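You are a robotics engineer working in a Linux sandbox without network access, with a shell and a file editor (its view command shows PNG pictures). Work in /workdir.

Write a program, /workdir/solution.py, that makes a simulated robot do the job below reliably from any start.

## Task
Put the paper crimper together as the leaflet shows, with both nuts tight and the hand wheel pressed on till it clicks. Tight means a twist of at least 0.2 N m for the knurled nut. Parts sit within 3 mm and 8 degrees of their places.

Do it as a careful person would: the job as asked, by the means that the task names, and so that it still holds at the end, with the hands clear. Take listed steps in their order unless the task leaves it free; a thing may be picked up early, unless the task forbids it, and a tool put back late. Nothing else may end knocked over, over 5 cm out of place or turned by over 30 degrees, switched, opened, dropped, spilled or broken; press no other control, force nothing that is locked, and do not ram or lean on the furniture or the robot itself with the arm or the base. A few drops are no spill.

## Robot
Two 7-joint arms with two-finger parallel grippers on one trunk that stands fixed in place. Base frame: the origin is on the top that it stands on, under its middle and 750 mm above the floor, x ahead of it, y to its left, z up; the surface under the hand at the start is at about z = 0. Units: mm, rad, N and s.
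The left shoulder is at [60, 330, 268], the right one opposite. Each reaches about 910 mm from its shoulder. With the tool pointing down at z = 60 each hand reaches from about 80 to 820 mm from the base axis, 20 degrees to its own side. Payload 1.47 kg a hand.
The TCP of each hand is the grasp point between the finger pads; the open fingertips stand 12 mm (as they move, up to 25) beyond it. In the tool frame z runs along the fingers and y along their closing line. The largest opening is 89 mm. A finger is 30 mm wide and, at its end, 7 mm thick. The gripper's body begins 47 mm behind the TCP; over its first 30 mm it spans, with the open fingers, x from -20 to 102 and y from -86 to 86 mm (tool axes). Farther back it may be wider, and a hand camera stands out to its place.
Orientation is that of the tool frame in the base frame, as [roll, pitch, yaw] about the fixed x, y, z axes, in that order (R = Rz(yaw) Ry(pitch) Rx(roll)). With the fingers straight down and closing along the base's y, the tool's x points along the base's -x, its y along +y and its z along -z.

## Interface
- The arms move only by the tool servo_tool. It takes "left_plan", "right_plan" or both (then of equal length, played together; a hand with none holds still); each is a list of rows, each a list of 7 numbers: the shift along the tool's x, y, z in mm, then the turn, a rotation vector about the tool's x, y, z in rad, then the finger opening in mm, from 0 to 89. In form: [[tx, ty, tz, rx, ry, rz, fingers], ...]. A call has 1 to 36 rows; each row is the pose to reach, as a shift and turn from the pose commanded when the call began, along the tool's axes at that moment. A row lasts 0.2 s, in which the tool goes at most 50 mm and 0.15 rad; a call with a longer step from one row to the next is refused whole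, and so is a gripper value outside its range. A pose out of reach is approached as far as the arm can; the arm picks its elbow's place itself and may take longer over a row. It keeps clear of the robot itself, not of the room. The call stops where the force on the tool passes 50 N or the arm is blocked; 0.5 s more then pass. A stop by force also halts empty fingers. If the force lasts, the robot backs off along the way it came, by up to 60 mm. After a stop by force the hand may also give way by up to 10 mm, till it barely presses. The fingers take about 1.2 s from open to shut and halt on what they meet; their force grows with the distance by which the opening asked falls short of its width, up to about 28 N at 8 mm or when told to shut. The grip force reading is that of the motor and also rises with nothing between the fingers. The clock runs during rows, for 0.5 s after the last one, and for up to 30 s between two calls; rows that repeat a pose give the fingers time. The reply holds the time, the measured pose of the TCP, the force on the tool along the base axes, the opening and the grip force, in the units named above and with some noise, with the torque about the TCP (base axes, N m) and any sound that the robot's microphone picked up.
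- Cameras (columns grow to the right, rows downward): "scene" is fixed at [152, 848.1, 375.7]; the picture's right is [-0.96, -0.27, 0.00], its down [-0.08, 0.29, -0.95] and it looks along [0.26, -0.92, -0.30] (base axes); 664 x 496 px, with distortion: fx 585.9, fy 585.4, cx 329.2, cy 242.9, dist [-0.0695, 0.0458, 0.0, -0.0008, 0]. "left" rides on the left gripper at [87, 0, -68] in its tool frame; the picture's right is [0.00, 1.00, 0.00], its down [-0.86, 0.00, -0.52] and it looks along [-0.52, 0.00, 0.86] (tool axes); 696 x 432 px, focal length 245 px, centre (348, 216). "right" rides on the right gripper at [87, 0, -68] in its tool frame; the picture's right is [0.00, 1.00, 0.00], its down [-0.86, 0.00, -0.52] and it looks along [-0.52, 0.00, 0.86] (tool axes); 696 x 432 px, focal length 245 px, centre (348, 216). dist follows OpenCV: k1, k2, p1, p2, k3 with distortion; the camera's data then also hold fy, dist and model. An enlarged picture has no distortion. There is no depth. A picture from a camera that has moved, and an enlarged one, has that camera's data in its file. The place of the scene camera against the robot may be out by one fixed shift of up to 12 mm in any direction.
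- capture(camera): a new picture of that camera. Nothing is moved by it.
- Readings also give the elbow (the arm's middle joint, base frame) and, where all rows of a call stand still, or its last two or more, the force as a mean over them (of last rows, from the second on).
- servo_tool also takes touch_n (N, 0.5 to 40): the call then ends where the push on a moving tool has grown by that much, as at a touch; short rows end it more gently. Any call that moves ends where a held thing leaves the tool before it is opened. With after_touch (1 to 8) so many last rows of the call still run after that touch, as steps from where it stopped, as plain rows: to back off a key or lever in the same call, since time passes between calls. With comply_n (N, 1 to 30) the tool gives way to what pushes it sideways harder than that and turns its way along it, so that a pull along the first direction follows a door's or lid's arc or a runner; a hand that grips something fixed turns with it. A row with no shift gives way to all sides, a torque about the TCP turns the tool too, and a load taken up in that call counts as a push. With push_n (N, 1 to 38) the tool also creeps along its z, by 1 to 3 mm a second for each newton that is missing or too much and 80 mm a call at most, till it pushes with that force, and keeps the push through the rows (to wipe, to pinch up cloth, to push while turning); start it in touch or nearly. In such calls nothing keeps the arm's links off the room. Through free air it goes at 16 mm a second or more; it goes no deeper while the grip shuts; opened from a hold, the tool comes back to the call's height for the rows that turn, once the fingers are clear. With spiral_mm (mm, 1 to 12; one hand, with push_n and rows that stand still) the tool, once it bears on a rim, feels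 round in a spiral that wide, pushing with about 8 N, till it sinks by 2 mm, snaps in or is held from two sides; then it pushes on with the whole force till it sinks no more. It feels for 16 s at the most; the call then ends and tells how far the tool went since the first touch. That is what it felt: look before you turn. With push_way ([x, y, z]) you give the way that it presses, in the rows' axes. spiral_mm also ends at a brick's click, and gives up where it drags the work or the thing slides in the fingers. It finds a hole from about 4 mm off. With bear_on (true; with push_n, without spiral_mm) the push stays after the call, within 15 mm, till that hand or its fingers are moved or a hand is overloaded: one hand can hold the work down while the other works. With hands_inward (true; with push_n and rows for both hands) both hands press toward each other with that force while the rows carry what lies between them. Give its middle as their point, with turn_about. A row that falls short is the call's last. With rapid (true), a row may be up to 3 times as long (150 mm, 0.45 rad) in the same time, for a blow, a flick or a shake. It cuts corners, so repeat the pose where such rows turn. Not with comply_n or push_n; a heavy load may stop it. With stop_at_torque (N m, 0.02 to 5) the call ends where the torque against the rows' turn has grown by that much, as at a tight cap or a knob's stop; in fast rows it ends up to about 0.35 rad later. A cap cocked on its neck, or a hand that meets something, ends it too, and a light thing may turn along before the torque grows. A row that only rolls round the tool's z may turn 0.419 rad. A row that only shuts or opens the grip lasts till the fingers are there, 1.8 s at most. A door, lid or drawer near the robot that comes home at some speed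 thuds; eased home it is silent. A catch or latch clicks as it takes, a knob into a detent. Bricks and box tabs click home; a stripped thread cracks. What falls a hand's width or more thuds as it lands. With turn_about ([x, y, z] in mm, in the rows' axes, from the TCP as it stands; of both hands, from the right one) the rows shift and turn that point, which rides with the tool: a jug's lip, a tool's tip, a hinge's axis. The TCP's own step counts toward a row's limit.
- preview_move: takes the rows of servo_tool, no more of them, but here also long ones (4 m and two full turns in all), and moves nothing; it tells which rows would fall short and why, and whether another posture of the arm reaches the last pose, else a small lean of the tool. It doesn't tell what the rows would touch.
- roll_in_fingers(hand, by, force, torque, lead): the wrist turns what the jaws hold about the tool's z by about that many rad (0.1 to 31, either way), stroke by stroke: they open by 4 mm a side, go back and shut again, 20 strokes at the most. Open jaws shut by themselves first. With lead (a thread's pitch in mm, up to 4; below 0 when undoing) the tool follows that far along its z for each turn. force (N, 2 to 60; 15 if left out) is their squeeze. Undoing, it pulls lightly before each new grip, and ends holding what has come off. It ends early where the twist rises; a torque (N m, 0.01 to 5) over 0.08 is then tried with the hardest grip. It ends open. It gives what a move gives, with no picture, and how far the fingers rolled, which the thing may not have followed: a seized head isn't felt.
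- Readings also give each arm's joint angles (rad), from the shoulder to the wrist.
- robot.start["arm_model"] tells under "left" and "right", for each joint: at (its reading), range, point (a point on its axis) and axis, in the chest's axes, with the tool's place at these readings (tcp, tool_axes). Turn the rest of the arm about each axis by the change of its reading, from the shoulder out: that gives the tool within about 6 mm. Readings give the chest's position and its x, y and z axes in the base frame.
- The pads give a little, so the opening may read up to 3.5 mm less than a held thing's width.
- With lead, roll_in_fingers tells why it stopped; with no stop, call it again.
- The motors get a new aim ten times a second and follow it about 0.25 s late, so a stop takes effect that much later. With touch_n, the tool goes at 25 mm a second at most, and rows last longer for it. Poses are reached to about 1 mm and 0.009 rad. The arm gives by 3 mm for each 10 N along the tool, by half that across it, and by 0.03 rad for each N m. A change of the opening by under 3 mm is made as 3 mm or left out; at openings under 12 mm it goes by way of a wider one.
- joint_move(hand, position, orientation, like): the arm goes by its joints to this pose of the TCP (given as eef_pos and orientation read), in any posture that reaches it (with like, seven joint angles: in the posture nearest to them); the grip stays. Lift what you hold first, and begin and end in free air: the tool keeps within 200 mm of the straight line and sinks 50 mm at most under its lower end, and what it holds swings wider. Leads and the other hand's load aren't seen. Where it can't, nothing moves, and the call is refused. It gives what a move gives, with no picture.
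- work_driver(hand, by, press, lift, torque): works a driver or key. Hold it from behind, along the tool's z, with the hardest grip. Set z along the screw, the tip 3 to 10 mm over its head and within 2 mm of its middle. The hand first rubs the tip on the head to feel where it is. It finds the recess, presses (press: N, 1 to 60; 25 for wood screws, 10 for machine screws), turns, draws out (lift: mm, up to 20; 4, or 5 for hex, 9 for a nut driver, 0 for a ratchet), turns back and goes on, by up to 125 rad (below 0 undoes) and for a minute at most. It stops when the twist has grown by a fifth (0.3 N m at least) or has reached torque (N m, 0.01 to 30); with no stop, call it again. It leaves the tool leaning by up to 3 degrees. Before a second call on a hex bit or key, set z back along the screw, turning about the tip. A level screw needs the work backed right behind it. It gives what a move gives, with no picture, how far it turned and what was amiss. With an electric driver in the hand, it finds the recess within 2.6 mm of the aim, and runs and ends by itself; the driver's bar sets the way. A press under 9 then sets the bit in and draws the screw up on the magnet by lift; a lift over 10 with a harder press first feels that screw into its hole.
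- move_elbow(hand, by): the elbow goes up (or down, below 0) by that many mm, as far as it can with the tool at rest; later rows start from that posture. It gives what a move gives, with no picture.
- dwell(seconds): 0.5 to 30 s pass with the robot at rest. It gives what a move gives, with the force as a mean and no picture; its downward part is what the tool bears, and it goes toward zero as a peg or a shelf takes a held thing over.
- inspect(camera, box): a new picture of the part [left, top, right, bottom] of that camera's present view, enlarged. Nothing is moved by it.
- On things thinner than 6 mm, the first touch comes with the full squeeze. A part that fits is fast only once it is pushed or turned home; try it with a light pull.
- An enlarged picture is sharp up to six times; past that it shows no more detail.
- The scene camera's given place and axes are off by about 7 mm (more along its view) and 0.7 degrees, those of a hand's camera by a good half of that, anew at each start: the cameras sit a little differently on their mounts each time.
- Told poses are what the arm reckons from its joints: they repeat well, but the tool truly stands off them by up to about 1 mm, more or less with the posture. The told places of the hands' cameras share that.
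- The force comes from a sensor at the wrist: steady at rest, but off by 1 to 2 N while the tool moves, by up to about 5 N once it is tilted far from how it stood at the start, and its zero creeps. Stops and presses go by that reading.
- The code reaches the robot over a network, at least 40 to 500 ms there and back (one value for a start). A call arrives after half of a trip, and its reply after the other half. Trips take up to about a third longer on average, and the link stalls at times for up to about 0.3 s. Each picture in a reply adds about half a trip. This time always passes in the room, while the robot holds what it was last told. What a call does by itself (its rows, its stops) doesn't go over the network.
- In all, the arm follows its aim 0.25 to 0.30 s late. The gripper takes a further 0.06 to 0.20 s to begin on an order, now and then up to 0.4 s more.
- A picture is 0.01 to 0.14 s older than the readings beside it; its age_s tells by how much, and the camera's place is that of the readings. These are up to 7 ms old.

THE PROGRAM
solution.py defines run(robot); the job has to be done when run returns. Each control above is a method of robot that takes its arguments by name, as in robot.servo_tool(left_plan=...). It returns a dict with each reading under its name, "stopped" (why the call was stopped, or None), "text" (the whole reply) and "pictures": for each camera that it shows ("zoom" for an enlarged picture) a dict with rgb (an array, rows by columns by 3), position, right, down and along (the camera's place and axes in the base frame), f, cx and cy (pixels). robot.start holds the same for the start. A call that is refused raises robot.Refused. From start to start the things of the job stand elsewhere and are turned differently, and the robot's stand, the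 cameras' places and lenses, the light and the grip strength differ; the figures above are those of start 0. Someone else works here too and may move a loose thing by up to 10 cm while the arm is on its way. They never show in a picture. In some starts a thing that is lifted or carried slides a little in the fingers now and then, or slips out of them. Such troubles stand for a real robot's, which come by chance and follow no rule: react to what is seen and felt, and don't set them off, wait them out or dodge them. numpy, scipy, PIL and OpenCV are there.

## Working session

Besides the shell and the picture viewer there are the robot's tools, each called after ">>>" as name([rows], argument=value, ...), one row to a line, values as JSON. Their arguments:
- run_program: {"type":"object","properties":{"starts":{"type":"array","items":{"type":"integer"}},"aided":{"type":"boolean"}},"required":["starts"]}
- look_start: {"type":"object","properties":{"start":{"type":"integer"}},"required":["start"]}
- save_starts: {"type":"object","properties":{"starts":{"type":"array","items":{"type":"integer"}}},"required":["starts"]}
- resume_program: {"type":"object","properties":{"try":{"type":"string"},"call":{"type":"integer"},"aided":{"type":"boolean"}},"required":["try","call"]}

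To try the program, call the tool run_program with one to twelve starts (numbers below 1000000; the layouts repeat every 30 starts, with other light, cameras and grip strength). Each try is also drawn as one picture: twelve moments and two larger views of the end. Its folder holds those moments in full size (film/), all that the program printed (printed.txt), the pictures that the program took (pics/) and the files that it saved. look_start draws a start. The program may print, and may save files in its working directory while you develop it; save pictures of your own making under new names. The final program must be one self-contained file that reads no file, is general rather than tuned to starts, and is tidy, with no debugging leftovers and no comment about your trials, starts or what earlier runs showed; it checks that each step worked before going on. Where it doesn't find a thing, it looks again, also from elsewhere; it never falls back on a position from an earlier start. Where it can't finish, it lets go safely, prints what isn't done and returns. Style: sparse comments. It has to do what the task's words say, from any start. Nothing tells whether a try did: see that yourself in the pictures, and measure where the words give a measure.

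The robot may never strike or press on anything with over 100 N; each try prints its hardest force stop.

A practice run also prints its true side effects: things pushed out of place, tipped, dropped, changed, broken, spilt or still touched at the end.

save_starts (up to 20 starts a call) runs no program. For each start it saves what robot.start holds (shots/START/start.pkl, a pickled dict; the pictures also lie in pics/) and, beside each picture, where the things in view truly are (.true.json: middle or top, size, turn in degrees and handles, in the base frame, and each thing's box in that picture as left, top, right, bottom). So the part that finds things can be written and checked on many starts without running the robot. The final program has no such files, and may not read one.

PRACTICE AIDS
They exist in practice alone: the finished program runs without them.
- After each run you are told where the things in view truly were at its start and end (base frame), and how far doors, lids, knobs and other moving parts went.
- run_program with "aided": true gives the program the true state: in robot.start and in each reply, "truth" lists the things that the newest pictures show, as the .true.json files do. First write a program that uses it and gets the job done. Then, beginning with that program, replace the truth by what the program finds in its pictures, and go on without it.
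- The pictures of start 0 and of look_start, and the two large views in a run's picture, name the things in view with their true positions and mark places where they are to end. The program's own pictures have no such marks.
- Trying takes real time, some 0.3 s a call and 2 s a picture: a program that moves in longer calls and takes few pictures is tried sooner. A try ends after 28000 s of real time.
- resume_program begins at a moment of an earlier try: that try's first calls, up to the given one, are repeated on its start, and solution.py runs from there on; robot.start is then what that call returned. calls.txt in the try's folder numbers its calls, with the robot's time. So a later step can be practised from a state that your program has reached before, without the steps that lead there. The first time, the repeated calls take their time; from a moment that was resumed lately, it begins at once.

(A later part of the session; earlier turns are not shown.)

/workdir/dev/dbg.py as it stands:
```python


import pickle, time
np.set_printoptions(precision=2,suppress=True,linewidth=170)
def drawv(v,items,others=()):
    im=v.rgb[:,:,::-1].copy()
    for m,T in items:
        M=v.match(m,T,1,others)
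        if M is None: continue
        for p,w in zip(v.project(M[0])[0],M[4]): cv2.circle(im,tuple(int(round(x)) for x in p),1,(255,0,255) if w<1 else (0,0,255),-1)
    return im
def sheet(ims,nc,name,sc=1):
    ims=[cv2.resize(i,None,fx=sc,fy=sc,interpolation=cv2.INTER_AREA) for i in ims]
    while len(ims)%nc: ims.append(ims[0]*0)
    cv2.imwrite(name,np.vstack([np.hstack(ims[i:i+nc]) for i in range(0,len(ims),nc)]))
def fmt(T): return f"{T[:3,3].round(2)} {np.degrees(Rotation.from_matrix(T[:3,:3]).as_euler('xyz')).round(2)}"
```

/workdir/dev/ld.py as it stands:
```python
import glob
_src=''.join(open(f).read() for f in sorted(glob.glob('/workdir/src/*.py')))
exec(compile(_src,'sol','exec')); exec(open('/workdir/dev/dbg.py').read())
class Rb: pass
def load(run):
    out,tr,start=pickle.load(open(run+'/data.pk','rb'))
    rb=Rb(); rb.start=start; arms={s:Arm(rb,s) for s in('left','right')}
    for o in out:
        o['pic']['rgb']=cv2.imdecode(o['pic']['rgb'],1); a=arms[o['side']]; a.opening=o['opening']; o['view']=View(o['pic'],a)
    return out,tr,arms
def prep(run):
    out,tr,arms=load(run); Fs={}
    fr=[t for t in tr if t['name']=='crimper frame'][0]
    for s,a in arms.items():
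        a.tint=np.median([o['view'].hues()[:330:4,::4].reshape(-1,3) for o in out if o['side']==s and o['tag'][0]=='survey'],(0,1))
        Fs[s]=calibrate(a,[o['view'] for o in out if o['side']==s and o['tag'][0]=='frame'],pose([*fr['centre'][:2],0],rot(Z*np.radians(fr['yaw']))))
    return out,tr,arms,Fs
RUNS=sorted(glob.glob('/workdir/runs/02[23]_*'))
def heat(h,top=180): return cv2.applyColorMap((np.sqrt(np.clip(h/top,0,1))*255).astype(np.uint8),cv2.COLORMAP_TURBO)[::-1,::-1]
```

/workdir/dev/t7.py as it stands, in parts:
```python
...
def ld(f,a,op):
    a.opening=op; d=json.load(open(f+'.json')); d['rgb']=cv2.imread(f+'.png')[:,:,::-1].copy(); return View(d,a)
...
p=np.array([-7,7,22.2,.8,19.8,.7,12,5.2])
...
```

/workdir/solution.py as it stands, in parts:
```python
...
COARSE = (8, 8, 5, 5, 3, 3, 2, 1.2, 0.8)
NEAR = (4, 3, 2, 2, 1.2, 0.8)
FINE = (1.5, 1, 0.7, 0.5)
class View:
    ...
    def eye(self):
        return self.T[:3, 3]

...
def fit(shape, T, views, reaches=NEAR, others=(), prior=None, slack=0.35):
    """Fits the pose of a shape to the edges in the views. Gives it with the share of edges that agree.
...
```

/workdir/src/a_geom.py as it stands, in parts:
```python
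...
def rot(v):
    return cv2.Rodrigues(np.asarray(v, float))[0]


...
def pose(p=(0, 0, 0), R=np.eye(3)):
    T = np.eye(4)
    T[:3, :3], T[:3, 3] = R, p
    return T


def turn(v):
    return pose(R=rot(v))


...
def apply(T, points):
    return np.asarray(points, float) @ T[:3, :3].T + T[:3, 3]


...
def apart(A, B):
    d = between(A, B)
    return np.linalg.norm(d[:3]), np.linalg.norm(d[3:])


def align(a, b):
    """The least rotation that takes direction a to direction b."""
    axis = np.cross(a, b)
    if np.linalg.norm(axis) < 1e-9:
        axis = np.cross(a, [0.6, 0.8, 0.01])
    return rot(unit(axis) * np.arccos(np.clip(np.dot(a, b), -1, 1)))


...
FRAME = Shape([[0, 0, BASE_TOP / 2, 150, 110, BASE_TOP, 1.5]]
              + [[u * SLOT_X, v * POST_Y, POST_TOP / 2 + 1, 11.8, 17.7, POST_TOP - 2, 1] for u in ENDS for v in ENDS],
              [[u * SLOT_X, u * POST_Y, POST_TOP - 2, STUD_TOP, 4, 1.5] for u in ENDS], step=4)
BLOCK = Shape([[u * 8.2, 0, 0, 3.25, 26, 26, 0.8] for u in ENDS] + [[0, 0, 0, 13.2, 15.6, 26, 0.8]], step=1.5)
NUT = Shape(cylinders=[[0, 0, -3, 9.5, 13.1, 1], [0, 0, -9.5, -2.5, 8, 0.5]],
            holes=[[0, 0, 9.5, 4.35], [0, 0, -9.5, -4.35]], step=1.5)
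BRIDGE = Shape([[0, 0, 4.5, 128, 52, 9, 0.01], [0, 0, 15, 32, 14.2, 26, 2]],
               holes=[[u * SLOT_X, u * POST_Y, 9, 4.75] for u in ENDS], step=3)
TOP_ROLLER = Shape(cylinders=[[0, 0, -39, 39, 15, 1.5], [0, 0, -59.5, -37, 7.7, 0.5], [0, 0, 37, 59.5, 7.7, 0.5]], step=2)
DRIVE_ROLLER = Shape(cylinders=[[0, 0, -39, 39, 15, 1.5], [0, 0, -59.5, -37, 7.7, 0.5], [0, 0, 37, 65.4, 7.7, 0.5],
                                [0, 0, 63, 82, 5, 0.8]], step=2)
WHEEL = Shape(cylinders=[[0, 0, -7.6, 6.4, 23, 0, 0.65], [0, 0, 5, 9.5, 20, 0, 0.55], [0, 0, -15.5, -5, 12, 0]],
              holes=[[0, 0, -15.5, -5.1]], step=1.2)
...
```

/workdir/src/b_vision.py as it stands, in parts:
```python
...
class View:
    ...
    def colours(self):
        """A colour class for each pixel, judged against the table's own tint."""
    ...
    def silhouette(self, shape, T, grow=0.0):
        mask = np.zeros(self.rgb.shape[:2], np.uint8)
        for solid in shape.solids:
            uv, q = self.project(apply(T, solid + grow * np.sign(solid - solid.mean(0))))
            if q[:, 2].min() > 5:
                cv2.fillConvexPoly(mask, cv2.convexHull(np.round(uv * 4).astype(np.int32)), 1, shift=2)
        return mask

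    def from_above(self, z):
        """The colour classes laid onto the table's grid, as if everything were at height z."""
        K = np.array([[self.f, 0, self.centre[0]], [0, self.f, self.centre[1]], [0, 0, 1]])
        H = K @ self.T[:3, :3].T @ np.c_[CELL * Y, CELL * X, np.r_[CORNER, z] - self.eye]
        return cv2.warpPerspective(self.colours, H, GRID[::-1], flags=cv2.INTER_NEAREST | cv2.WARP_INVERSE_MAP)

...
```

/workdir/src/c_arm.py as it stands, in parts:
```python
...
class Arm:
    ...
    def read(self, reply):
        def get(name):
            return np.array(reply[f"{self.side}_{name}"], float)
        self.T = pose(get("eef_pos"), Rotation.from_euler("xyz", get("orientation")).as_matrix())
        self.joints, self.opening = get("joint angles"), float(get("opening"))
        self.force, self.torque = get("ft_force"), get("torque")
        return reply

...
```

View /tmp/s.png

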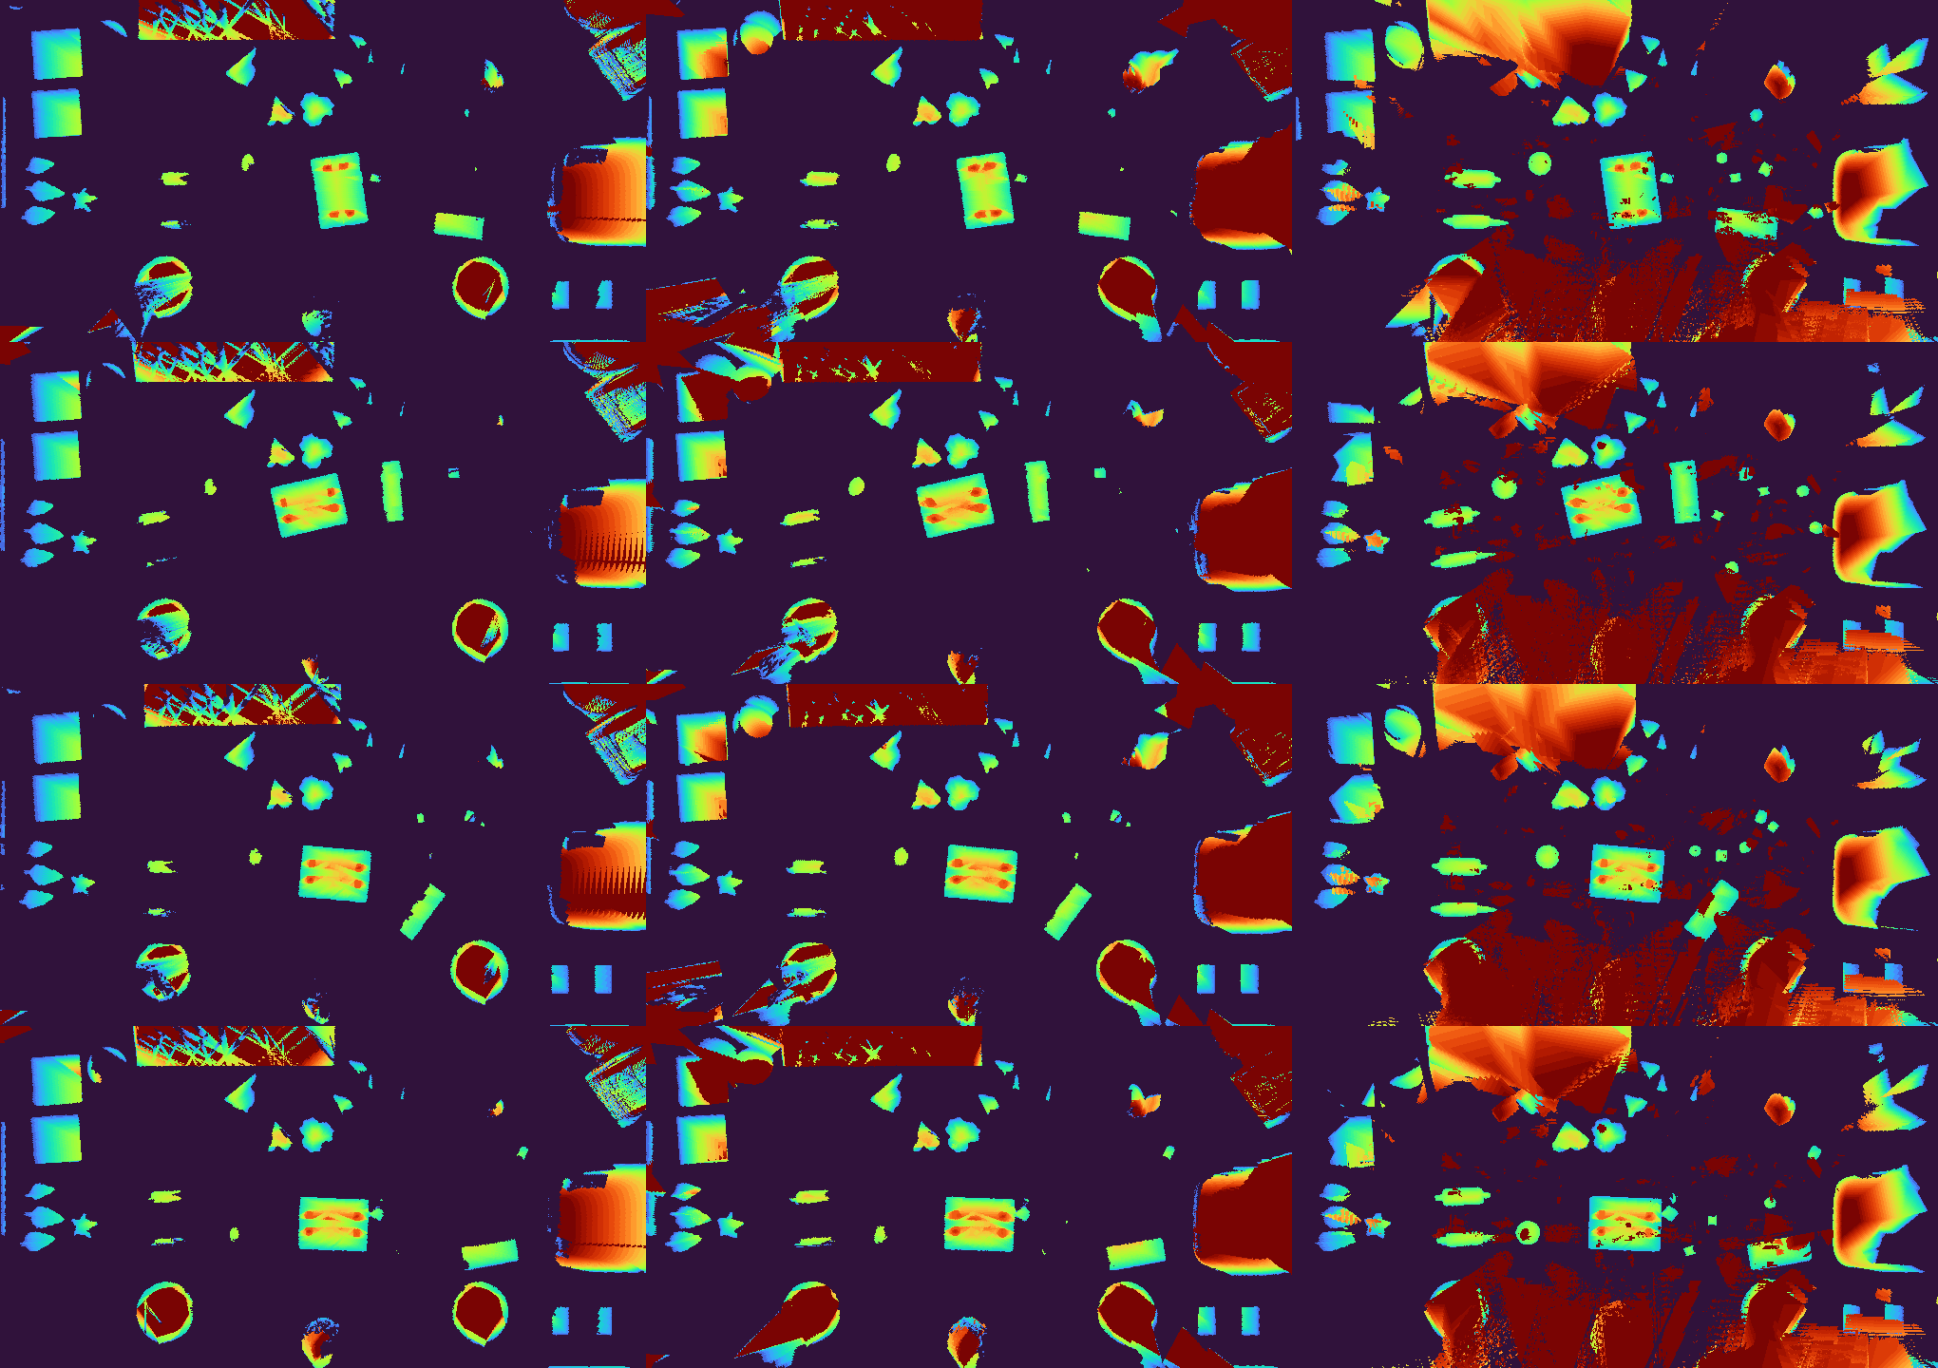

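```bash
cd /workdir && cat > src/d_parts.py <<'EOF'


# ---------------------------------------------------------------- the parts

def tipped(degrees):
    return rot(Y * np.radians(degrees)) @ Z


class Kind:
    """A kind of part.
    footprint: its length and width from above.
    rests: the ways it can lie, handiest first, each as its upward direction and the turn after which it looks the same.
    pinches: closing direction, width, middle and half size of the place that the pads take.
    spins: the turns of its own that leave it the same.
    drop: how far it may slide down to its seat once let go."""

    def __init__(self, name, shape, colour, footprint, rests, pinches, spins, drop=1.0):
        self.name, self.shape, self.colour, self.footprint = name, shape, colour, footprint
        self.rests, self.pinches, self.drop = rests, pinches, drop
        self.spins = [turn(v) for v in spins]

    def lying(self, up, yaw, ground):
        R = rot(Z * yaw) @ align(up, Z)
        middle = R @ self.shape.middle
        return pose(ground - [middle[0], middle[1], (self.shape.corners @ R[2]).min()], R)


HALF_TURNS = [0 * X, np.pi * X, np.pi * Y, np.pi * Z]
FULL = 2 * np.pi


def around(n):
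    return [Z * FULL * k / n for k in range(n)]


def block(name, colour, drop):
    return Kind(name, BLOCK, colour, (22, 22), [(Z, np.pi), (Y, np.pi), (X, np.pi)], [], HALF_TURNS, drop)


BASE = Kind("frame", FRAME, TEAL, (150, 110), [(Z, np.pi)], [], around(2))
BEARING_BLOCK = block("bearing block", BRASS, 48)
PRESSURE_BLOCK = block("pressure block", BLACK, 5)
DRIVE = Kind("drive roller", DRIVE_ROLLER, STEEL, (120, 24), [(X, FULL)], [], around(36))
IDLER = Kind("top roller", TOP_ROLLER, PINK, (78, 28), [(X, np.pi)], [], around(36))
PLATE = Kind("bridge plate", BRIDGE, TEAL, (128, 52), [(Z, np.pi), (Y, FULL), (-Z, np.pi)], [], around(2))
KNURLED_NUT = Kind("nut", NUT, STEEL, (22, 22), [(Z, 0), (tipped(53), FULL), (X, FULL), (-Z, 0)], [], around(24))
HAND_WHEEL = Kind("hand wheel", WHEEL, MAGENTA, (40, 40), [(Z, FULL / 12), (tipped(36), FULL), (X, FULL), (-Z, FULL / 12)],
                  [], around(12))
EOF
cat > src/e_table.py <<'EOF'


# ---------------------------------------------------------------- the table

LEVELS = np.r_[np.arange(3, 60, 3), np.arange(60, 200, 8), 200, 230, 260]
BOARD_TOP = 9.0
PLACES = np.dstack(np.indices(GRID)) * CELL + CORNER


def cells(points):
    i = np.rint((np.asarray(points)[..., :2] - CORNER) / CELL).astype(int)
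    return i[..., 0].clip(0, GRID[0] - 1), i[..., 1].clip(0, GRID[1] - 1)


def disc(radius):
    n = 2 * int(round(radius / CELL)) + 1
    return cv2.getStructuringElement(cv2.MORPH_ELLIPSE, (n, n))


def relief(shape, T):
    """The height of a shape over the table's grid."""
    heights = np.zeros(GRID, np.float32)
    for solid in shape.solids:
        points = apply(T, solid)
        mask = np.zeros(GRID, np.uint8)
        hull = cv2.convexHull(np.rint((points[:, 1::-1] - CORNER[::-1]) / CELL * 8).astype(np.int32))
        heights = np.maximum(heights, cv2.fillConvexPoly(mask, hull, 1, shift=3) * np.float32(points[:, 2].max()))
    return heights


def votes(views, colour, z):
    """For each cell, the share of the views that show this colour there."""
    maps = np.array([view.from_above(z) for view in views])
    return ((maps == colour).sum(0) / ((maps != UNSEEN).sum(0) + 0.5)).astype(np.float32)


class Table:
    """What stands on the table: all the space that no picture has looked through to bare wood."""

    def __init__(self, views):
        self.bare = np.zeros((len(LEVELS), *GRID), np.uint8)
        for view in views:
            self.carve(view)
        self.ground = np.zeros(GRID, np.float32)
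        wood, board = votes(views, TABLE, BOARD_TOP), votes(views, BOARD, BOARD_TOP)
        mask = cv2.morphologyEx(((board > wood) & (PLACES[..., 0] > 60)).astype(np.uint8), cv2.MORPH_OPEN, disc(8))
        for outline in cv2.findContours(cv2.morphologyEx(mask, cv2.MORPH_CLOSE, disc(10)), cv2.RETR_EXTERNAL,
                                        cv2.CHAIN_APPROX_NONE)[0]:
            if cv2.contourArea(outline) * CELL ** 2 > 15000:
                cv2.fillConvexPoly(self.ground, np.rint(cv2.boxPoints(cv2.minAreaRect(outline))).astype(np.int32), BOARD_TOP)

    def carve(self, view):
        for bare, z in zip(self.bare, LEVELS):
            if z < view.eye[2] - 30:
                classes = view.from_above(z)
                bare += ((classes == TABLE) | (classes == BOARD)) & (bare < 2)

    def heights(self):
        """The top of what stands on each cell. Space that floats higher up is only out of sight."""
        heights, rising = self.ground.copy(), np.zeros(GRID, bool)
        for bare, z, top in zip(self.bare, LEVELS, np.r_[LEVELS[1:], 300]):
            rising = (bare < 2) & (z > self.ground) & (rising | (z < 45))
            heights[rising] = top
        return heights

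    def take(self, shape, T):
        self.bare[:, cv2.dilate(relief(shape, T), disc(4)) > 0] = 2

    def put(self, shape, T):
        self.bare[LEVELS[:, None, None] < relief(shape, T)] = 0


def spots(kind, views, skip=0):
    """Where things of the kind's colour and size lie, likeliest first, each with its turn."""
    shares = votes(views, kind.colour, 12 if kind is BASE else 22) * (skip == 0)
    half = np.array(kind.footprint) / 2
    n = int((np.hypot(*half) + 20) / CELL)
    x, y = np.mgrid[-n:n + 1, -n:n + 1] * CELL
    yaws, scores = np.arange(0, np.pi, np.pi / 30 if half[0] > half[1] else np.pi), []
    for yaw in yaws:
        beyond = np.maximum(np.abs(x * np.cos(yaw) + y * np.sin(yaw)) - half[0],
                            np.abs(y * np.cos(yaw) - x * np.sin(yaw)) - half[1])
        inside, rim = beyond < 0, (beyond > 2) & (beyond < 16)
        scores.append(cv2.filter2D(shares, -1, (inside / inside.sum() - rim / rim.sum()).astype(np.float32)))
    score = np.max(scores, 0) * (np.abs(PLACES - [320, 0]) < [235, 570]).all(2)
    peaks = np.argwhere((score == cv2.dilate(score, np.ones((17, 17)))) & (score > 0.1))
    return [(PLACES[i, j], yaws[np.argmax([s[i, j] for s in scores])], score[i, j])
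            for i, j in sorted(peaks, key=lambda p: -score[p[0], p[1]])]
EOF
cat > /tmp/a.py <<'EOF'
exec(open('/workdir/dev/ld.py').read())
ims=[]
NAMES={'crimper frame':BASE,'bearing block':BEARING_BLOCK,'pressure block':PRESSURE_BLOCK,'drive roller':DRIVE,'top roller':IDLER,'bridge plate':PLATE,'knurled nut':KNURLED_NUT,'hand wheel':HAND_WHEEL}
for run in RUNS:
    out,tr,arms,Fs=prep(run); t0=time.time()
    vs=[o['view'] for o in out if o['tag'][0]=='survey']
    tb=Table(vs); h=tb.heights(); ims.append(heat(h)); t1=time.time()
    s=run[-2:]
    for n,k in NAMES.items():
        sp=spots(k,vs,0 if k is BASE else cv2.dilate(relief(FRAME,Fs['right']),disc(4)))
        C=np.array([t['centre'][:2] for t in tr if t['name']==n])
        s+=' | '+n[:3]+' '+' '.join(f"{sc:.2f}/{np.linalg.norm(C-p,axis=1).min():.0f}" for p,y,sc in sp[:len(C)+(4 if k is KNURLED_NUT else 1)])
    print(s,round(t1-t0,1),round(time.time()-t1,1))
sheet(ims,3,'/tmp/s.png',.95)
EOF
python3 /tmp/a.py
```

```text
30 | cri 0.82/1 0.39/257 | bea 0.73/1 0.68/0 | pre 0.76/1 0.65/2 | dri 0.73/9 0.40/730 | top 0.85/3 | bri 0.84/4 | knu 0.74/3 0.61/7 0.57/571 0.55/528 0.42/95 0.41/709 | han 0.81/1 0.3 1.0
37 | cri 0.83/1 0.40/163 | bea 0.80/1 0.73/1 | pre 0.81/1 0.47/2 0.21/394 | dri 0.72/10 0.40/777 | top 0.83/5 | bri 0.77/0 0.12/264 | knu 0.73/2 0.60/2 0.56/742 0.56/692 0.37/221 0.36/95 | han 0.85/4 0.3 1.0
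31 | cri 0.82/1 0.40/232 | bea 0.78/1 0.69/2 | pre 0.75/1 0.74/2 | dri 0.72/9 0.38/791 | top 0.83/1 | bri 0.82/2 | knu 0.74/2 0.70/3 0.57/755 0.55/699 0.44/136 0.37/232 | han 0.82/1 0.3 0.9
34 | cri 0.83/1 0.41/180 | bea 0.78/1 0.71/4 | pre 0.75/1 0.69/0 0.19/303 | dri 0.70/10 0.42/760 | top 0.82/4 | bri 0.78/2 0.31/47 | knu 0.73/1 0.71/3 0.58/769 0.55/721 0.44/139 0.37/255 | han 0.79/4 0.3 0.9
35 | cri 0.82/0 0.39/193 | bea 0.74/1 0.68/3 | pre 0.72/1 0.72/2 0.10/171 | dri 0.71/11 0.36/769 | top 0.83/1 | bri 0.84/3 | knu 0.75/3 0.71/4 0.57/649 0.54/601 0.40/579 0.40/579 | han 0.84/0 0.13/686 0.3 1.0
36 | cri 0.83/1 0.37/216 | bea 0.72/1 0.68/4 | pre 0.74/0 0.69/1 0.10/173 | dri 0.71/10 0.38/793 | top 0.80/1 0.10/854 | bri 0.84/3 | knu 0.78/1 0.74/4 0.56/643 0.56/697 0.37/641 0.37/642 | han 0.83/0 0.3 1.0
40 | cri 0.83/1 0.40/195 | bea 0.81/2 0.75/2 | pre 0.76/1 0.69/1 0.16/196 | dri 0.72/11 0.40/797 | top 0.83/3 | bri 0.81/5 0.10/110 | knu 0.81/1 0.81/1 0.58/545 0.54/496 0.49/186 0.40/361 | han 0.81/2 0.3 1.0
41 | cri 0.82/1 0.40/217 | bea 0.77/1 0.60/3 | pre 0.74/1 0.66/2 0.11/206 | dri 0.69/8 0.38/925 | top 0.82/2 | bri 0.82/3 0.10/330 | knu 0.74/2 0.73/1 0.58/647 0.55/611 0.45/211 0.44/178 | han 0.85/1 0.3 1.0
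43 | cri 0.83/1 0.40/158 | bea 0.80/0 0.72/4 | pre 0.69/7 0.45/4 0.10/46 | dri 0.73/14 0.40/796 | top 0.79/4 | bri 0.82/4 | knu 0.81/2 0.80/1 0.58/683 0.57/631 0.37/184 0.36/133 | han 0.84/3 0.3 1.0
48 | cri 0.82/0 0.38/344 | bea 0.67/2 0.56/2 | pre 0.81/1 0.65/1 0.12/243 | dri 0.73/10 0.40/776 | top 0.84/2 | bri 0.81/4 0.12/226 | knu 0.74/3 0.58/478 0.58/425 0.47/4 0.43/198 0.39/608 | han 0.86/2 0.3 1.0
50 | cri 0.82/1 0.38/201 | bea 0.78/1 0.76/1 | pre 0.72/1 0.67/5 0.12/144 | dri 0.71/10 0.41/107 | top 0.82/1 | bri 0.85/1 | knu 0.76/2 0.75/2 0.57/535 0.55/495 0.40/603 0.37/434 | han 0.87/1 0.12/648 0.3 1.0
52 | cri 0.83/0 0.39/164 | bea 0.80/1 0.68/1 | pre 0.70/1 0.64/1 0.13/103 | dri 0.71/11 0.40/795 | top 0.83/2 | bri 0.76/1 0.11/244 | knu 0.73/6 0.71/4 0.56/651 0.55/709 0.49/126 0.37/288 | han 0.79/3 0.3 1.0
```

View /tmp/s.png

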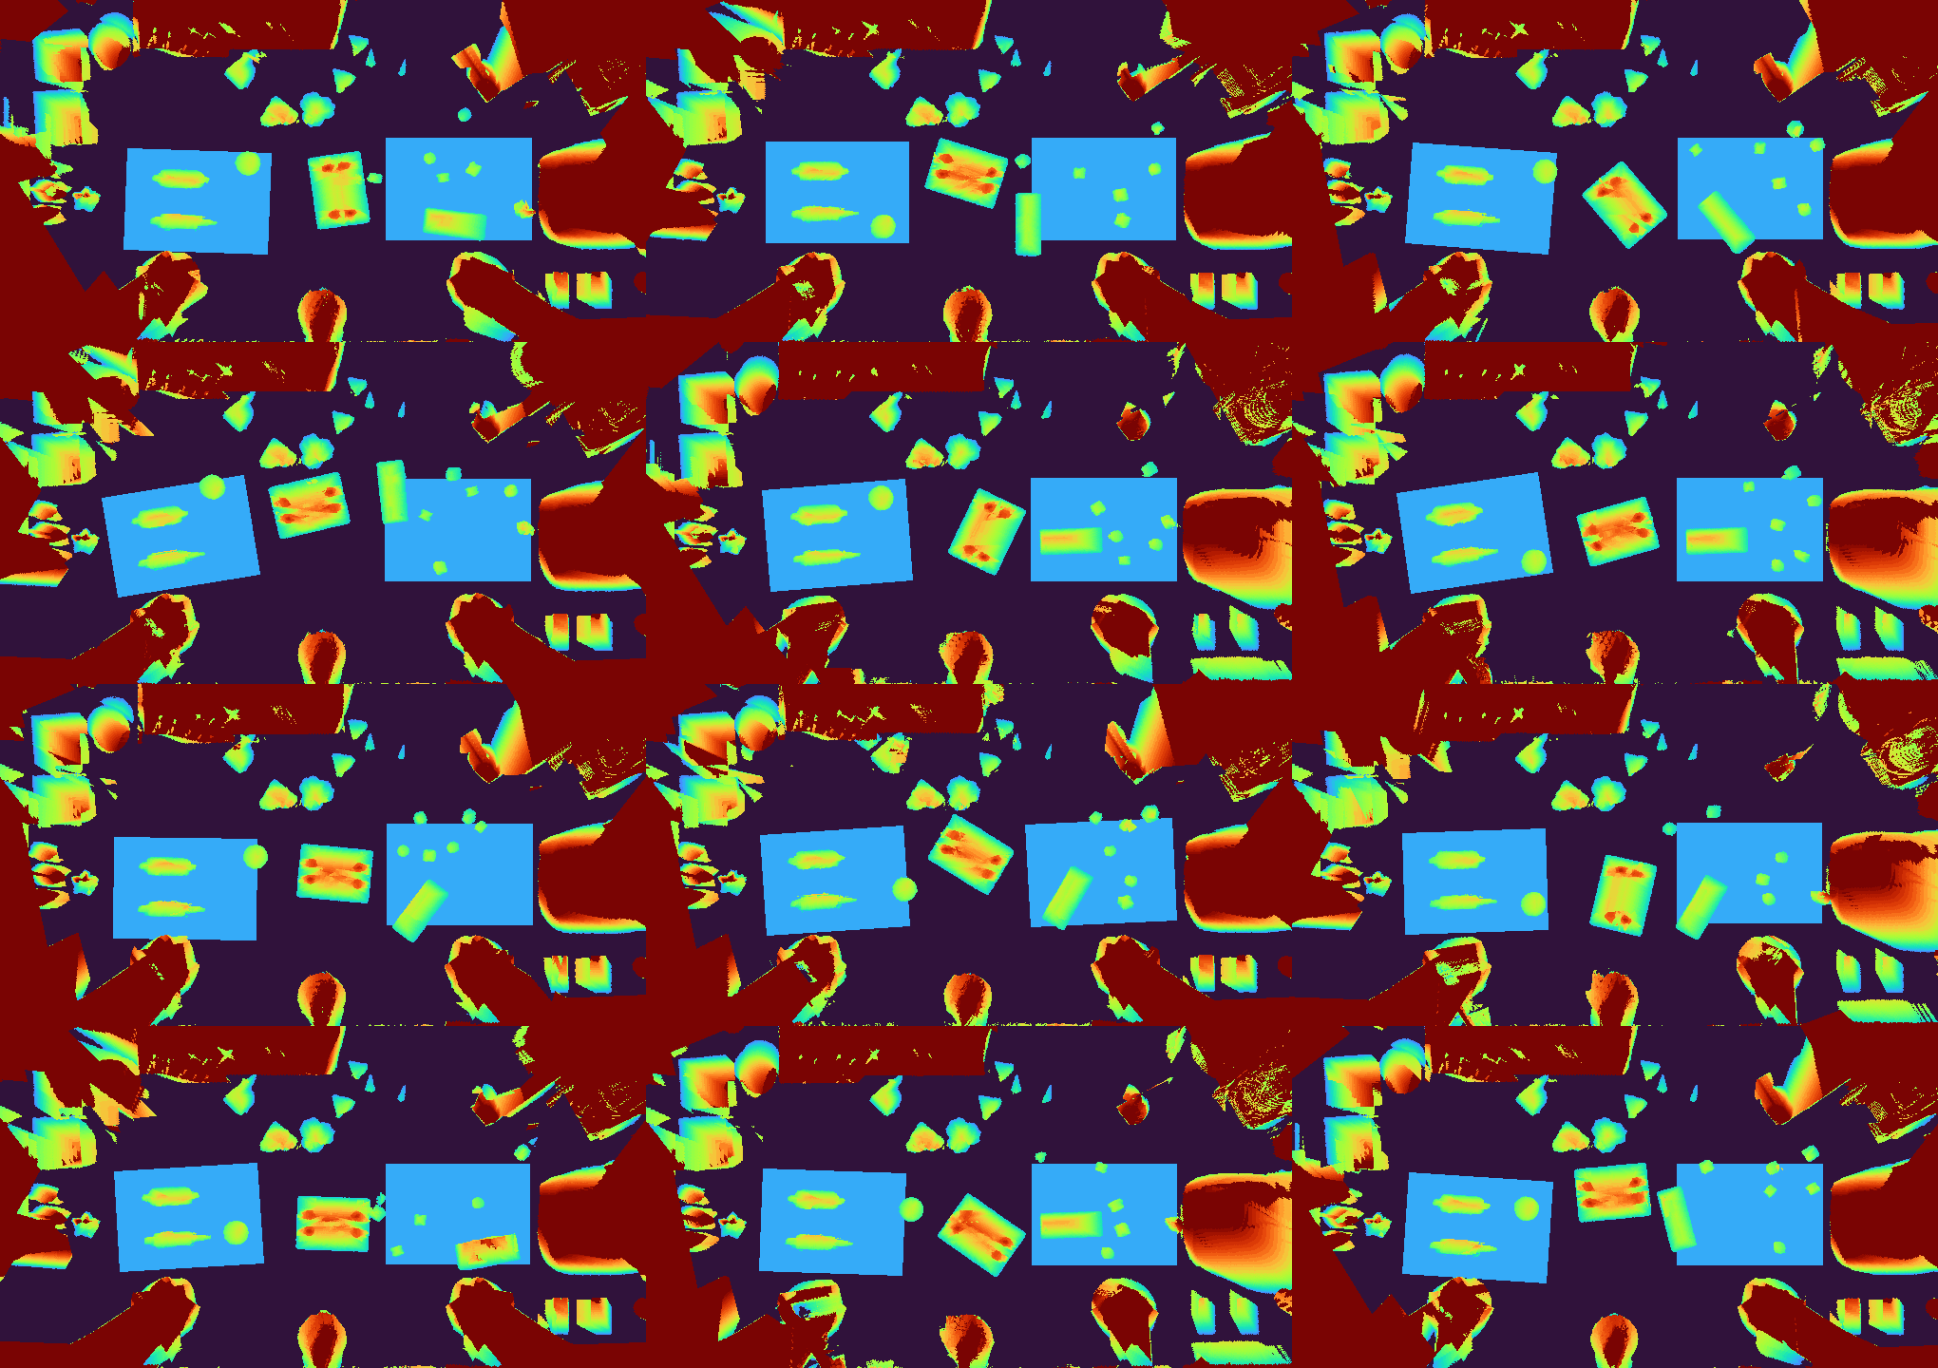

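```bash
cd /workdir && cat >> src/e_table.py <<'EOF'


def overlap(kind, T, views, others):
    """How well the shape's outline covers the part's colour: the share of it that is not wood, less what spills over."""
    inside, beside = [], []
    for view in views:
        free = view.colours != UNSEEN
        for other, place in others:
            free &= view.silhouette(other, place, 0.5) == 0
        mask, wide = (view.silhouette(kind.shape, T, grow) > 0 for grow in (0, 3))
        inside.append(view.colours[mask & free])
        beside.append(view.colours[wide & ~mask & free])
    inside, beside = np.concatenate(inside), np.concatenate(beside)
    if len(inside) < 50:
        return 0.0
    return (inside == kind.colour).mean() - (beside == kind.colour).sum() / len(inside)


def locate(kind, views, place, yaw, others=()):
    """Tries every way that a part can lie at a place. Gives the best pose and how well it fits."""
    slender = kind.footprint[0] > kind.footprint[1]
    trials = [fit(kind.shape, kind.lying(up, yaw + a, place), views, COARSE[:6], others, slack=0.8)
              for up, span in kind.rests for a in np.arange(0, span - 0.01, np.pi if slender else np.pi / 8) if span]
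    trials += [fit(kind.shape, kind.lying(up, 0, place), views, COARSE[:6], others, slack=0.8) for up, span in kind.rests if not span]
    best = []
    for T, _ in sorted(trials, key=lambda t: -t[1]):
        if len(best) < 6:
            T, score = fit(kind.shape, T, views, NEAR[1:] + FINE[2:], others)
            best.append((T, score, overlap(kind, T, views, others)))
    return sorted(best, key=lambda t: -t[1] - t[2])
EOF
cat > /tmp/b.py <<'EOF'
exec(open('/workdir/dev/ld.py').read())
import sys
NAMES={'bearing block':BEARING_BLOCK,'pressure block':PRESSURE_BLOCK,'drive roller':DRIVE,'top roller':IDLER,'bridge plate':PLATE,'knurled nut':KNURLED_NUT,'hand wheel':HAND_WHEEL}
ims=[]
for run in RUNS[int(sys.argv[1])::2]:
    out,tr,arms,Fs=prep(run)
    vs=[o['view'] for o in out if o['tag'][0]=='survey']; tb=Table(vs)
    for n,k in NAMES.items():
        sp=spots(k,vs,cv2.dilate(relief(FRAME,Fs['right']),disc(4)))
        for t in tr:
            if t['name']!=n: continue
            p,yaw,_=min(sp,key=lambda s:np.linalg.norm(s[0]-t['centre'][:2]))
            zs=[o['view'] for o in out if o['tag'][0]=='part' and o['tag'][3]==t['centre']]
            t0=time.time(); B=locate(k,zs,np.r_[p,tb.ground[cells(p)]],yaw,[(FRAME,Fs['right'])]); T,s,ov=B[0]
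            def sym(A,B_):
                if len(k.spins)>5: return np.degrees(np.arccos(np.clip(abs(A[:3,2]@B_[:3,2]) if k is IDLER else A[:3,2]@B_[:3,2],-1,1)))
                return min(np.degrees(apart(A@S,B_)[1]) for S in k.spins)
            rival=[b for b in B[1:] if sym(T,b[0])>10]
            tilt=np.degrees(np.arccos(T[2,2])); e=apply(T,k.shape.middle)-t['centre']
            bad=np.linalg.norm(e)>3.5 or min(abs(tilt-t['tilt']),abs(180-tilt-t['tilt']) if k.shape is BLOCK else 99)>4
            print(run[-2:],n[:3],f"{s:.2f} {ov:.2f}",e.round(1),int(round(tilt)),t['tilt'],f"rival {rival[0][1]:.2f} {rival[0][2]:.2f}" if rival else '',f"{time.time()-t0:.1f}s",'BAD' if bad else '')
            if bad or (rival and rival[0][1]+rival[0][2]>s+ov-.05): ims+=[drawv(v,[(k.shape,T)]) for v in (zs+zs)[:3]]
if ims: sheet(ims,6,f'/tmp/s{sys.argv[1]}.png',.45)
EOF
export OMP_NUM_THREADS=1 OPENBLAS_NUM_THREADS=1; python3 /tmp/b.py 0 > /tmp/o0 & python3 /tmp/b.py 1 > /tmp/o1; wait; cat /tmp/o0 /tmp/o1 | sort -k2,2 -s
```

```text
30 bea 0.77 0.64 [-0.1  0.2 -1. ] 91 90 rival 0.67 0.65 1.1s 
30 bea 0.74 0.80 [-0.1 -0.7 -0.6] 0 0 rival 0.63 0.76 1.2s 
31 bea 0.70 0.91 [-0.6 -1.   0.3] 0 0 rival 0.60 0.86 1.2s 
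31 bea 0.75 0.94 [-0.3 -0.6 -0.1] 90 90 rival 0.71 0.94 1.2s 
35 bea 0.79 0.92 [ 0.1 -0.  -0.8] 0 0 rival 0.64 0.86 1.2s 
35 bea 0.70 0.93 [ 0.4 -0.4 -0.8] 90 90 rival 0.68 0.94 1.1s 
40 bea 0.63 0.82 [ 0.3  1.2 -1.6] 90 90 rival 0.37 0.75 1.2s 
40 bea 0.69 0.87 [ 0.3  0.8 -0.7] 1 0 rival 0.59 0.82 1.2s 
43 bea 0.61 0.90 [ 0.   0.4 -0.6] 89 90 rival 0.58 0.90 1.3s 
43 bea 0.71 0.84 [-0.5  0.4 -1. ] 1 0 rival 0.63 0.78 1.3s 
50 bea 0.75 0.91 [-0.4 -0.9 -0.5] 1 0 rival 0.63 0.85 1.3s 
50 bea 0.72 0.78 [-0.4 -0.3  0. ] 0 0 rival 0.63 0.74 1.2s 
37 bea 0.83 0.94 [-0.6 -0.3 -0.1] 1 0 rival 0.70 0.89 1.3s 
37 bea 0.83 0.91 [-0.6 -0.2  0.1] 1 0 rival 0.70 0.86 1.3s 
34 bea 0.64 0.89 [-0.1  0.2  0.6] 88 90 rival 0.64 0.89 1.2s 
34 bea 0.79 0.93 [-0.3 -0.   0.4] 0 0 rival 0.67 0.89 1.2s 
36 bea 0.70 0.71 [-0.4 -0.3 -0.5] 1 0 rival 0.60 0.66 1.2s 
36 bea 0.66 0.91 [ 0.4 -0.3 -0.6] 90 90 rival 0.62 0.91 1.1s 
41 bea 0.68 0.89 [ 0.1 -0.6 -1.4] 0 0 rival 0.60 0.84 1.2s 
41 bea 0.66 0.92 [ 0.2 -0.3 -2.1] 91 90 rival 0.59 0.92 1.2s 
48 bea 0.71 0.91 [-0.2 -0.4 -1.2] 90 90 rival 0.60 0.89 1.2s 
48 bea 0.81 0.87 [ 0.5 -1.2 -0.2] 90 90 rival 0.64 0.84 1.4s 
52 bea 0.74 0.91 [-0.4 -0.5  0.5] 90 90 rival 0.66 0.91 1.3s 
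52 bea 0.76 0.89 [-0.3 -0.2  0.9] 0 0 rival 0.62 0.83 1.3s 
30 bri 0.75 0.95 [-0.2 -0.6 -0.5] 0 0 rival 0.21 0.75 0.3s 
31 bri 0.81 0.93 [-0.7 -0.9  0.2] 0 0 rival 0.30 0.80 0.3s 
35 bri 0.75 0.96 [-0.5  0.2 -0.9] 0 0 rival 0.42 0.74 0.2s 
40 bri 0.75 0.93 [-0.2  0.7 -0.8] 0 0 rival 0.21 0.64 0.3s 
43 bri 0.61 0.95 [-0.4  0.8 -0.9] 0 0 rival 0.11 0.66 0.3s 
50 bri 0.77 0.95 [-0.8 -0.4 -0.4] 0 0 rival 0.35 0.74 0.3s 
37 bri 0.81 0.96 [-0.4  0.6  0.9] 15 15 rival 0.27 0.67 0.3s 
34 bri 0.73 0.93 [-0.   0.3  0.2] 0 0 rival 0.12 0.72 0.2s 
36 bri 0.76 0.95 [-0.1 -0.2 -0.2] 0 0 rival 0.41 0.74 0.3s 
41 bri 0.78 0.93 [ 0.2  0.4 -1.3] 0 0 rival 0.20 0.66 0.3s 
48 bri 0.77 0.96 [-0.1 -0.4 -0.4] 0 0 rival 0.33 0.67 0.3s 
52 bri 0.70 0.96 [-0.2 -0.4  1. ] 12 12 rival 0.16 0.78 0.3s 
30 dri 0.60 0.85 [-1.1 -1.  -0.8] 90 90 rival 0.38 0.78 0.1s 
31 dri 0.49 0.78 [ 0.4 16.2  1.4] 92 90 rival 0.40 0.74 0.1s BAD
35 dri 0.64 0.81 [-2.9 22.4 -0.2] 91 90 rival 0.34 0.72 0.1s BAD
40 dri 0.49 0.81 [1.6 4.  1.4] 91 90 rival 0.47 0.76 0.1s BAD
43 dri 0.57 0.78 [-3.2 23.   0.1] 90 90 rival 0.31 0.72 0.1s BAD
50 dri 0.56 0.78 [ 0.1 20.9 -0.1] 90 90 rival 0.41 0.75 0.1s BAD
37 dri 0.61 0.85 [-1.9  1.1  2.1] 89 90 rival 0.50 0.77 0.1s 
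34 dri 0.52 0.75 [-2.5 17.6  1.4] 90 90 rival 0.46 0.74 0.1s BAD
36 dri 0.58 0.82 [-2.9 21.6  0.5] 90 90 rival 0.39 0.76 0.1s BAD
41 dri 0.58 0.79 [1.5 1.8 0.7] 91 90 rival 0.54 0.74 0.1s 
48 dri 0.52 0.79 [ 0.6 16.7  0.9] 91 90 rival 0.48 0.80 0.1s BAD
52 dri 0.56 0.79 [ 1.3 22.   0.8] 91 90 rival 0.29 0.75 0.1s BAD
30 han 0.78 0.90 [-0.1 -2.2 -0.8] 0 0  1.5s 
31 han 0.74 0.90 [ 0.2 -1.8 -0.2] 1 0  1.5s 
35 han 0.79 0.89 [-1.3 -0.8 -0.2] 0 0  1.5s 
40 han 0.79 0.89 [ 0.8  0.2 -1.1] 0 0  1.5s 
43 han 0.78 0.85 [-1.4  0.1 -0.3] 0 0  1.6s 
50 han 0.76 0.91 [ 0.3 -1.3  0.5] 6 7  1.5s 
37 han 0.75 0.85 [-2.4  0.1 -0.4] 1 0  1.5s 
34 han 0.63 0.88 [-0.2  2.2 -0.8] 0 0  1.6s 
36 han 0.70 0.87 [ 0.2 -1.3 -0.2] 0 0  1.5s 
41 han 0.77 0.86 [-0.2 -1.6 -1.8] 0 0  1.7s 
48 han 0.69 0.87 [ 1.4 -0.7  0.3] 0 0 rival 0.34 0.87 1.6s 
52 han 0.74 0.89 [ 0.5 -0.9 -0.3] 0 0  1.7s 
30 knu 0.39 0.67 [-0.2  1.4 -6.1] 44 180 rival 0.37 0.68 1.1s BAD
30 knu 0.67 0.73 [-0.2 -0.8 -1.1] 2 0 rival 0.36 0.68 1.1s 
31 knu 0.65 0.72 [-0.5 -0.9  0.2] 1 0 rival 0.38 0.71 1.1s 
31 knu 0.62 0.68 [-0.8 -1.  -0.2] 2 0 rival 0.32 0.65 1.1s 
35 knu 0.69 0.72 [-0.1 -0.4 -1.2] 2 0 rival 0.33 0.69 1.2s 
35 knu 0.65 0.73 [ 0.3 -0.9 -1.4] 3 0 rival 0.36 0.73 1.1s 
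40 knu 0.67 0.75 [-0.4  0.9 -1.2] 2 0 rival 0.36 0.70 1.2s 
40 knu 0.65 0.73 [-0.2  1.1 -1.7] 1 0 rival 0.31 0.67 1.2s 
43 knu 0.63 0.70 [-0.2  0.2 -1.2] 3 0 rival 0.31 0.70 1.2s 
43 knu 0.61 0.74 [-0.1 -0.2 -1.4] 4 0 rival 0.33 0.70 1.3s 
50 knu 0.66 0.69 [-1.1 -0.8 -1.2] 1 0 rival 0.30 0.68 1.2s 
50 knu 0.62 0.65 [-0.7 -0.4 -1. ] 90 90 rival 0.34 0.53 1.2s 
37 knu 0.67 0.71 [-0.9 -0.1 -0.4] 2 0 rival 0.34 0.69 1.2s 
37 knu 0.61 0.59 [-0.2 -0.   0.4] 90 90 rival 0.34 0.51 1.2s 
34 knu 0.65 0.72 [ 0.  -0.4  0.1] 1 0 rival 0.38 0.70 1.2s 
34 knu 0.64 0.68 [-0.2 -0.1  0.3] 2 0 rival 0.34 0.66 1.1s 
36 knu 0.63 0.71 [-0.6 -0.1 -0.7] 3 0 rival 0.33 0.69 1.0s 
36 knu 0.68 0.70 [-0.1 -0.5 -0.9] 3 0 rival 0.36 0.70 1.2s 
41 knu 0.65 0.72 [ 0.6 -0.7 -2. ] 1 0 rival 0.34 0.72 1.2s 
41 knu 0.66 0.73 [ 0.1  0.4 -2. ] 2 0 rival 0.34 0.68 1.2s 
48 knu 0.59 0.48 [ 0.5  0.1 -0.2] 54 53 rival 0.34 0.44 1.2s 
48 knu 0.71 0.74 [-0.2 -0.8 -1. ] 1 0 rival 0.36 0.70 1.3s 
52 knu 0.65 0.73 [-0.3 -0.1  0.2] 2 0 rival 0.32 0.69 1.3s 
52 knu 0.67 0.69 [-0.2 -0.3  0.2] 1 0 rival 0.35 0.68 1.3s 
30 pre 0.80 0.80 [-0.1 -0.6 -0.2] 0 0 rival 0.68 0.75 1.2s 
30 pre 0.75 0.87 [-0.  -0.6 -0.1] 1 0 rival 0.63 0.81 1.2s 
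31 pre 0.79 0.85 [-0.6 -0.9 -0. ] 0 0 rival 0.65 0.79 1.2s 
31 pre 0.78 0.88 [-0.7 -0.7 -0.3] 0 0 rival 0.69 0.80 1.2s 
35 pre 0.79 0.90 [-0.3 -0.3 -1. ] 0 0 rival 0.67 0.84 1.2s 
35 pre 0.74 0.89 [ 0.3 -0.4 -0.4] 0 0 rival 0.64 0.81 1.2s 
40 pre 0.74 0.87 [-0.   1.  -1.3] 24 24 rival 0.60 0.83 1.3s 
40 pre 0.75 0.89 [-0.3  0.6 -1.2] 1 0 rival 0.61 0.84 1.3s 
43 pre 0.64 0.75 [-0.7  0.2 -0.8] 1 0 rival 0.56 0.72 1.3s 
43 pre 0.58 0.49 [ 0.4  1.  -1.4] 89 90 rival 0.52 0.49 1.3s 
50 pre 0.76 0.69 [-0.4 -0.1 -0.1] 0 0 rival 0.64 0.64 1.2s 
50 pre 0.73 0.75 [-0.3 -0.6 -0.4] 0 0 rival 0.62 0.69 1.2s 
37 pre 0.78 0.74 [-0.5 -0.1  0.5] 0 0 rival 0.64 0.70 1.3s 
37 pre 0.81 0.37 [-0.4  0.2  0.2] 90 90 rival 0.74 0.37 1.2s 
34 pre 0.84 0.87 [-0.   0.1  0.3] 0 0 rival 0.69 0.82 1.2s 
34 pre 0.79 0.79 [ 0.1 -0.   0.5] 0 0 rival 0.68 0.74 1.2s 
36 pre 0.76 0.88 [-0.2 -0.4 -0.1] 0 0 rival 0.65 0.81 1.2s 
36 pre 0.71 0.87 [-0.3 -0.2 -0.5] 0 0 rival 0.63 0.81 1.1s 
41 pre 0.70 0.88 [ 0.7  0.1 -0.5] 25 26 rival 0.61 0.86 1.2s 
41 pre 0.71 0.69 [ 0.4  0.1 -0.7] 0 0 rival 0.57 0.65 1.3s 
48 pre 0.84 0.90 [ 0.1 -0.4 -0.6] 0 0 rival 0.72 0.85 1.4s 
48 pre 0.85 0.88 [ 0.  -0.2 -0.6] 0 0 rival 0.74 0.85 1.3s 
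52 pre 0.73 0.77 [-0.1 -0.3  0.8] 1 0 rival 0.62 0.73 1.3s 
52 pre 0.72 0.86 [-0.2 -0.   0.8] 0 0 rival 0.63 0.83 1.2s 
30 top 0.62 0.76 [-0.2 -1.2 -0.6] 90 90  0.1s 
31 top 0.62 0.75 [-0.4 -0.7  0.6] 89 90  0.1s 
35 top 0.78 0.76 [-1.2 -0.7  0.4] 90 90  0.1s 
40 top 0.71 0.75 [1.4 0.3 0.4] 90 90  0.1s 
43 top 0.76 0.76 [-1.5  0.4  0.2] 90 90  0.1s 
50 top 0.74 0.76 [-0.2 -1.3  0.2] 89 90  0.1s 
37 top 0.69 0.76 [-2.1  1.1  1. ] 90 90  0.1s 
34 top 0.74 0.75 [-0.2  2.   0.4] 89 90  0.1s 
36 top 0.70 0.77 [ 1.  -0.4  0.6] 90 90  0.1s 
41 top 0.70 0.69 [ 1.4 -0.9  1. ] 90 90  0.1s 
48 top 0.70 0.75 [ 0.5 -0.4  1.1] 89 90  0.1s 
52 top 0.69 0.76 [ 0.7 -0.5  1. ] 90 90  0.1s 
```

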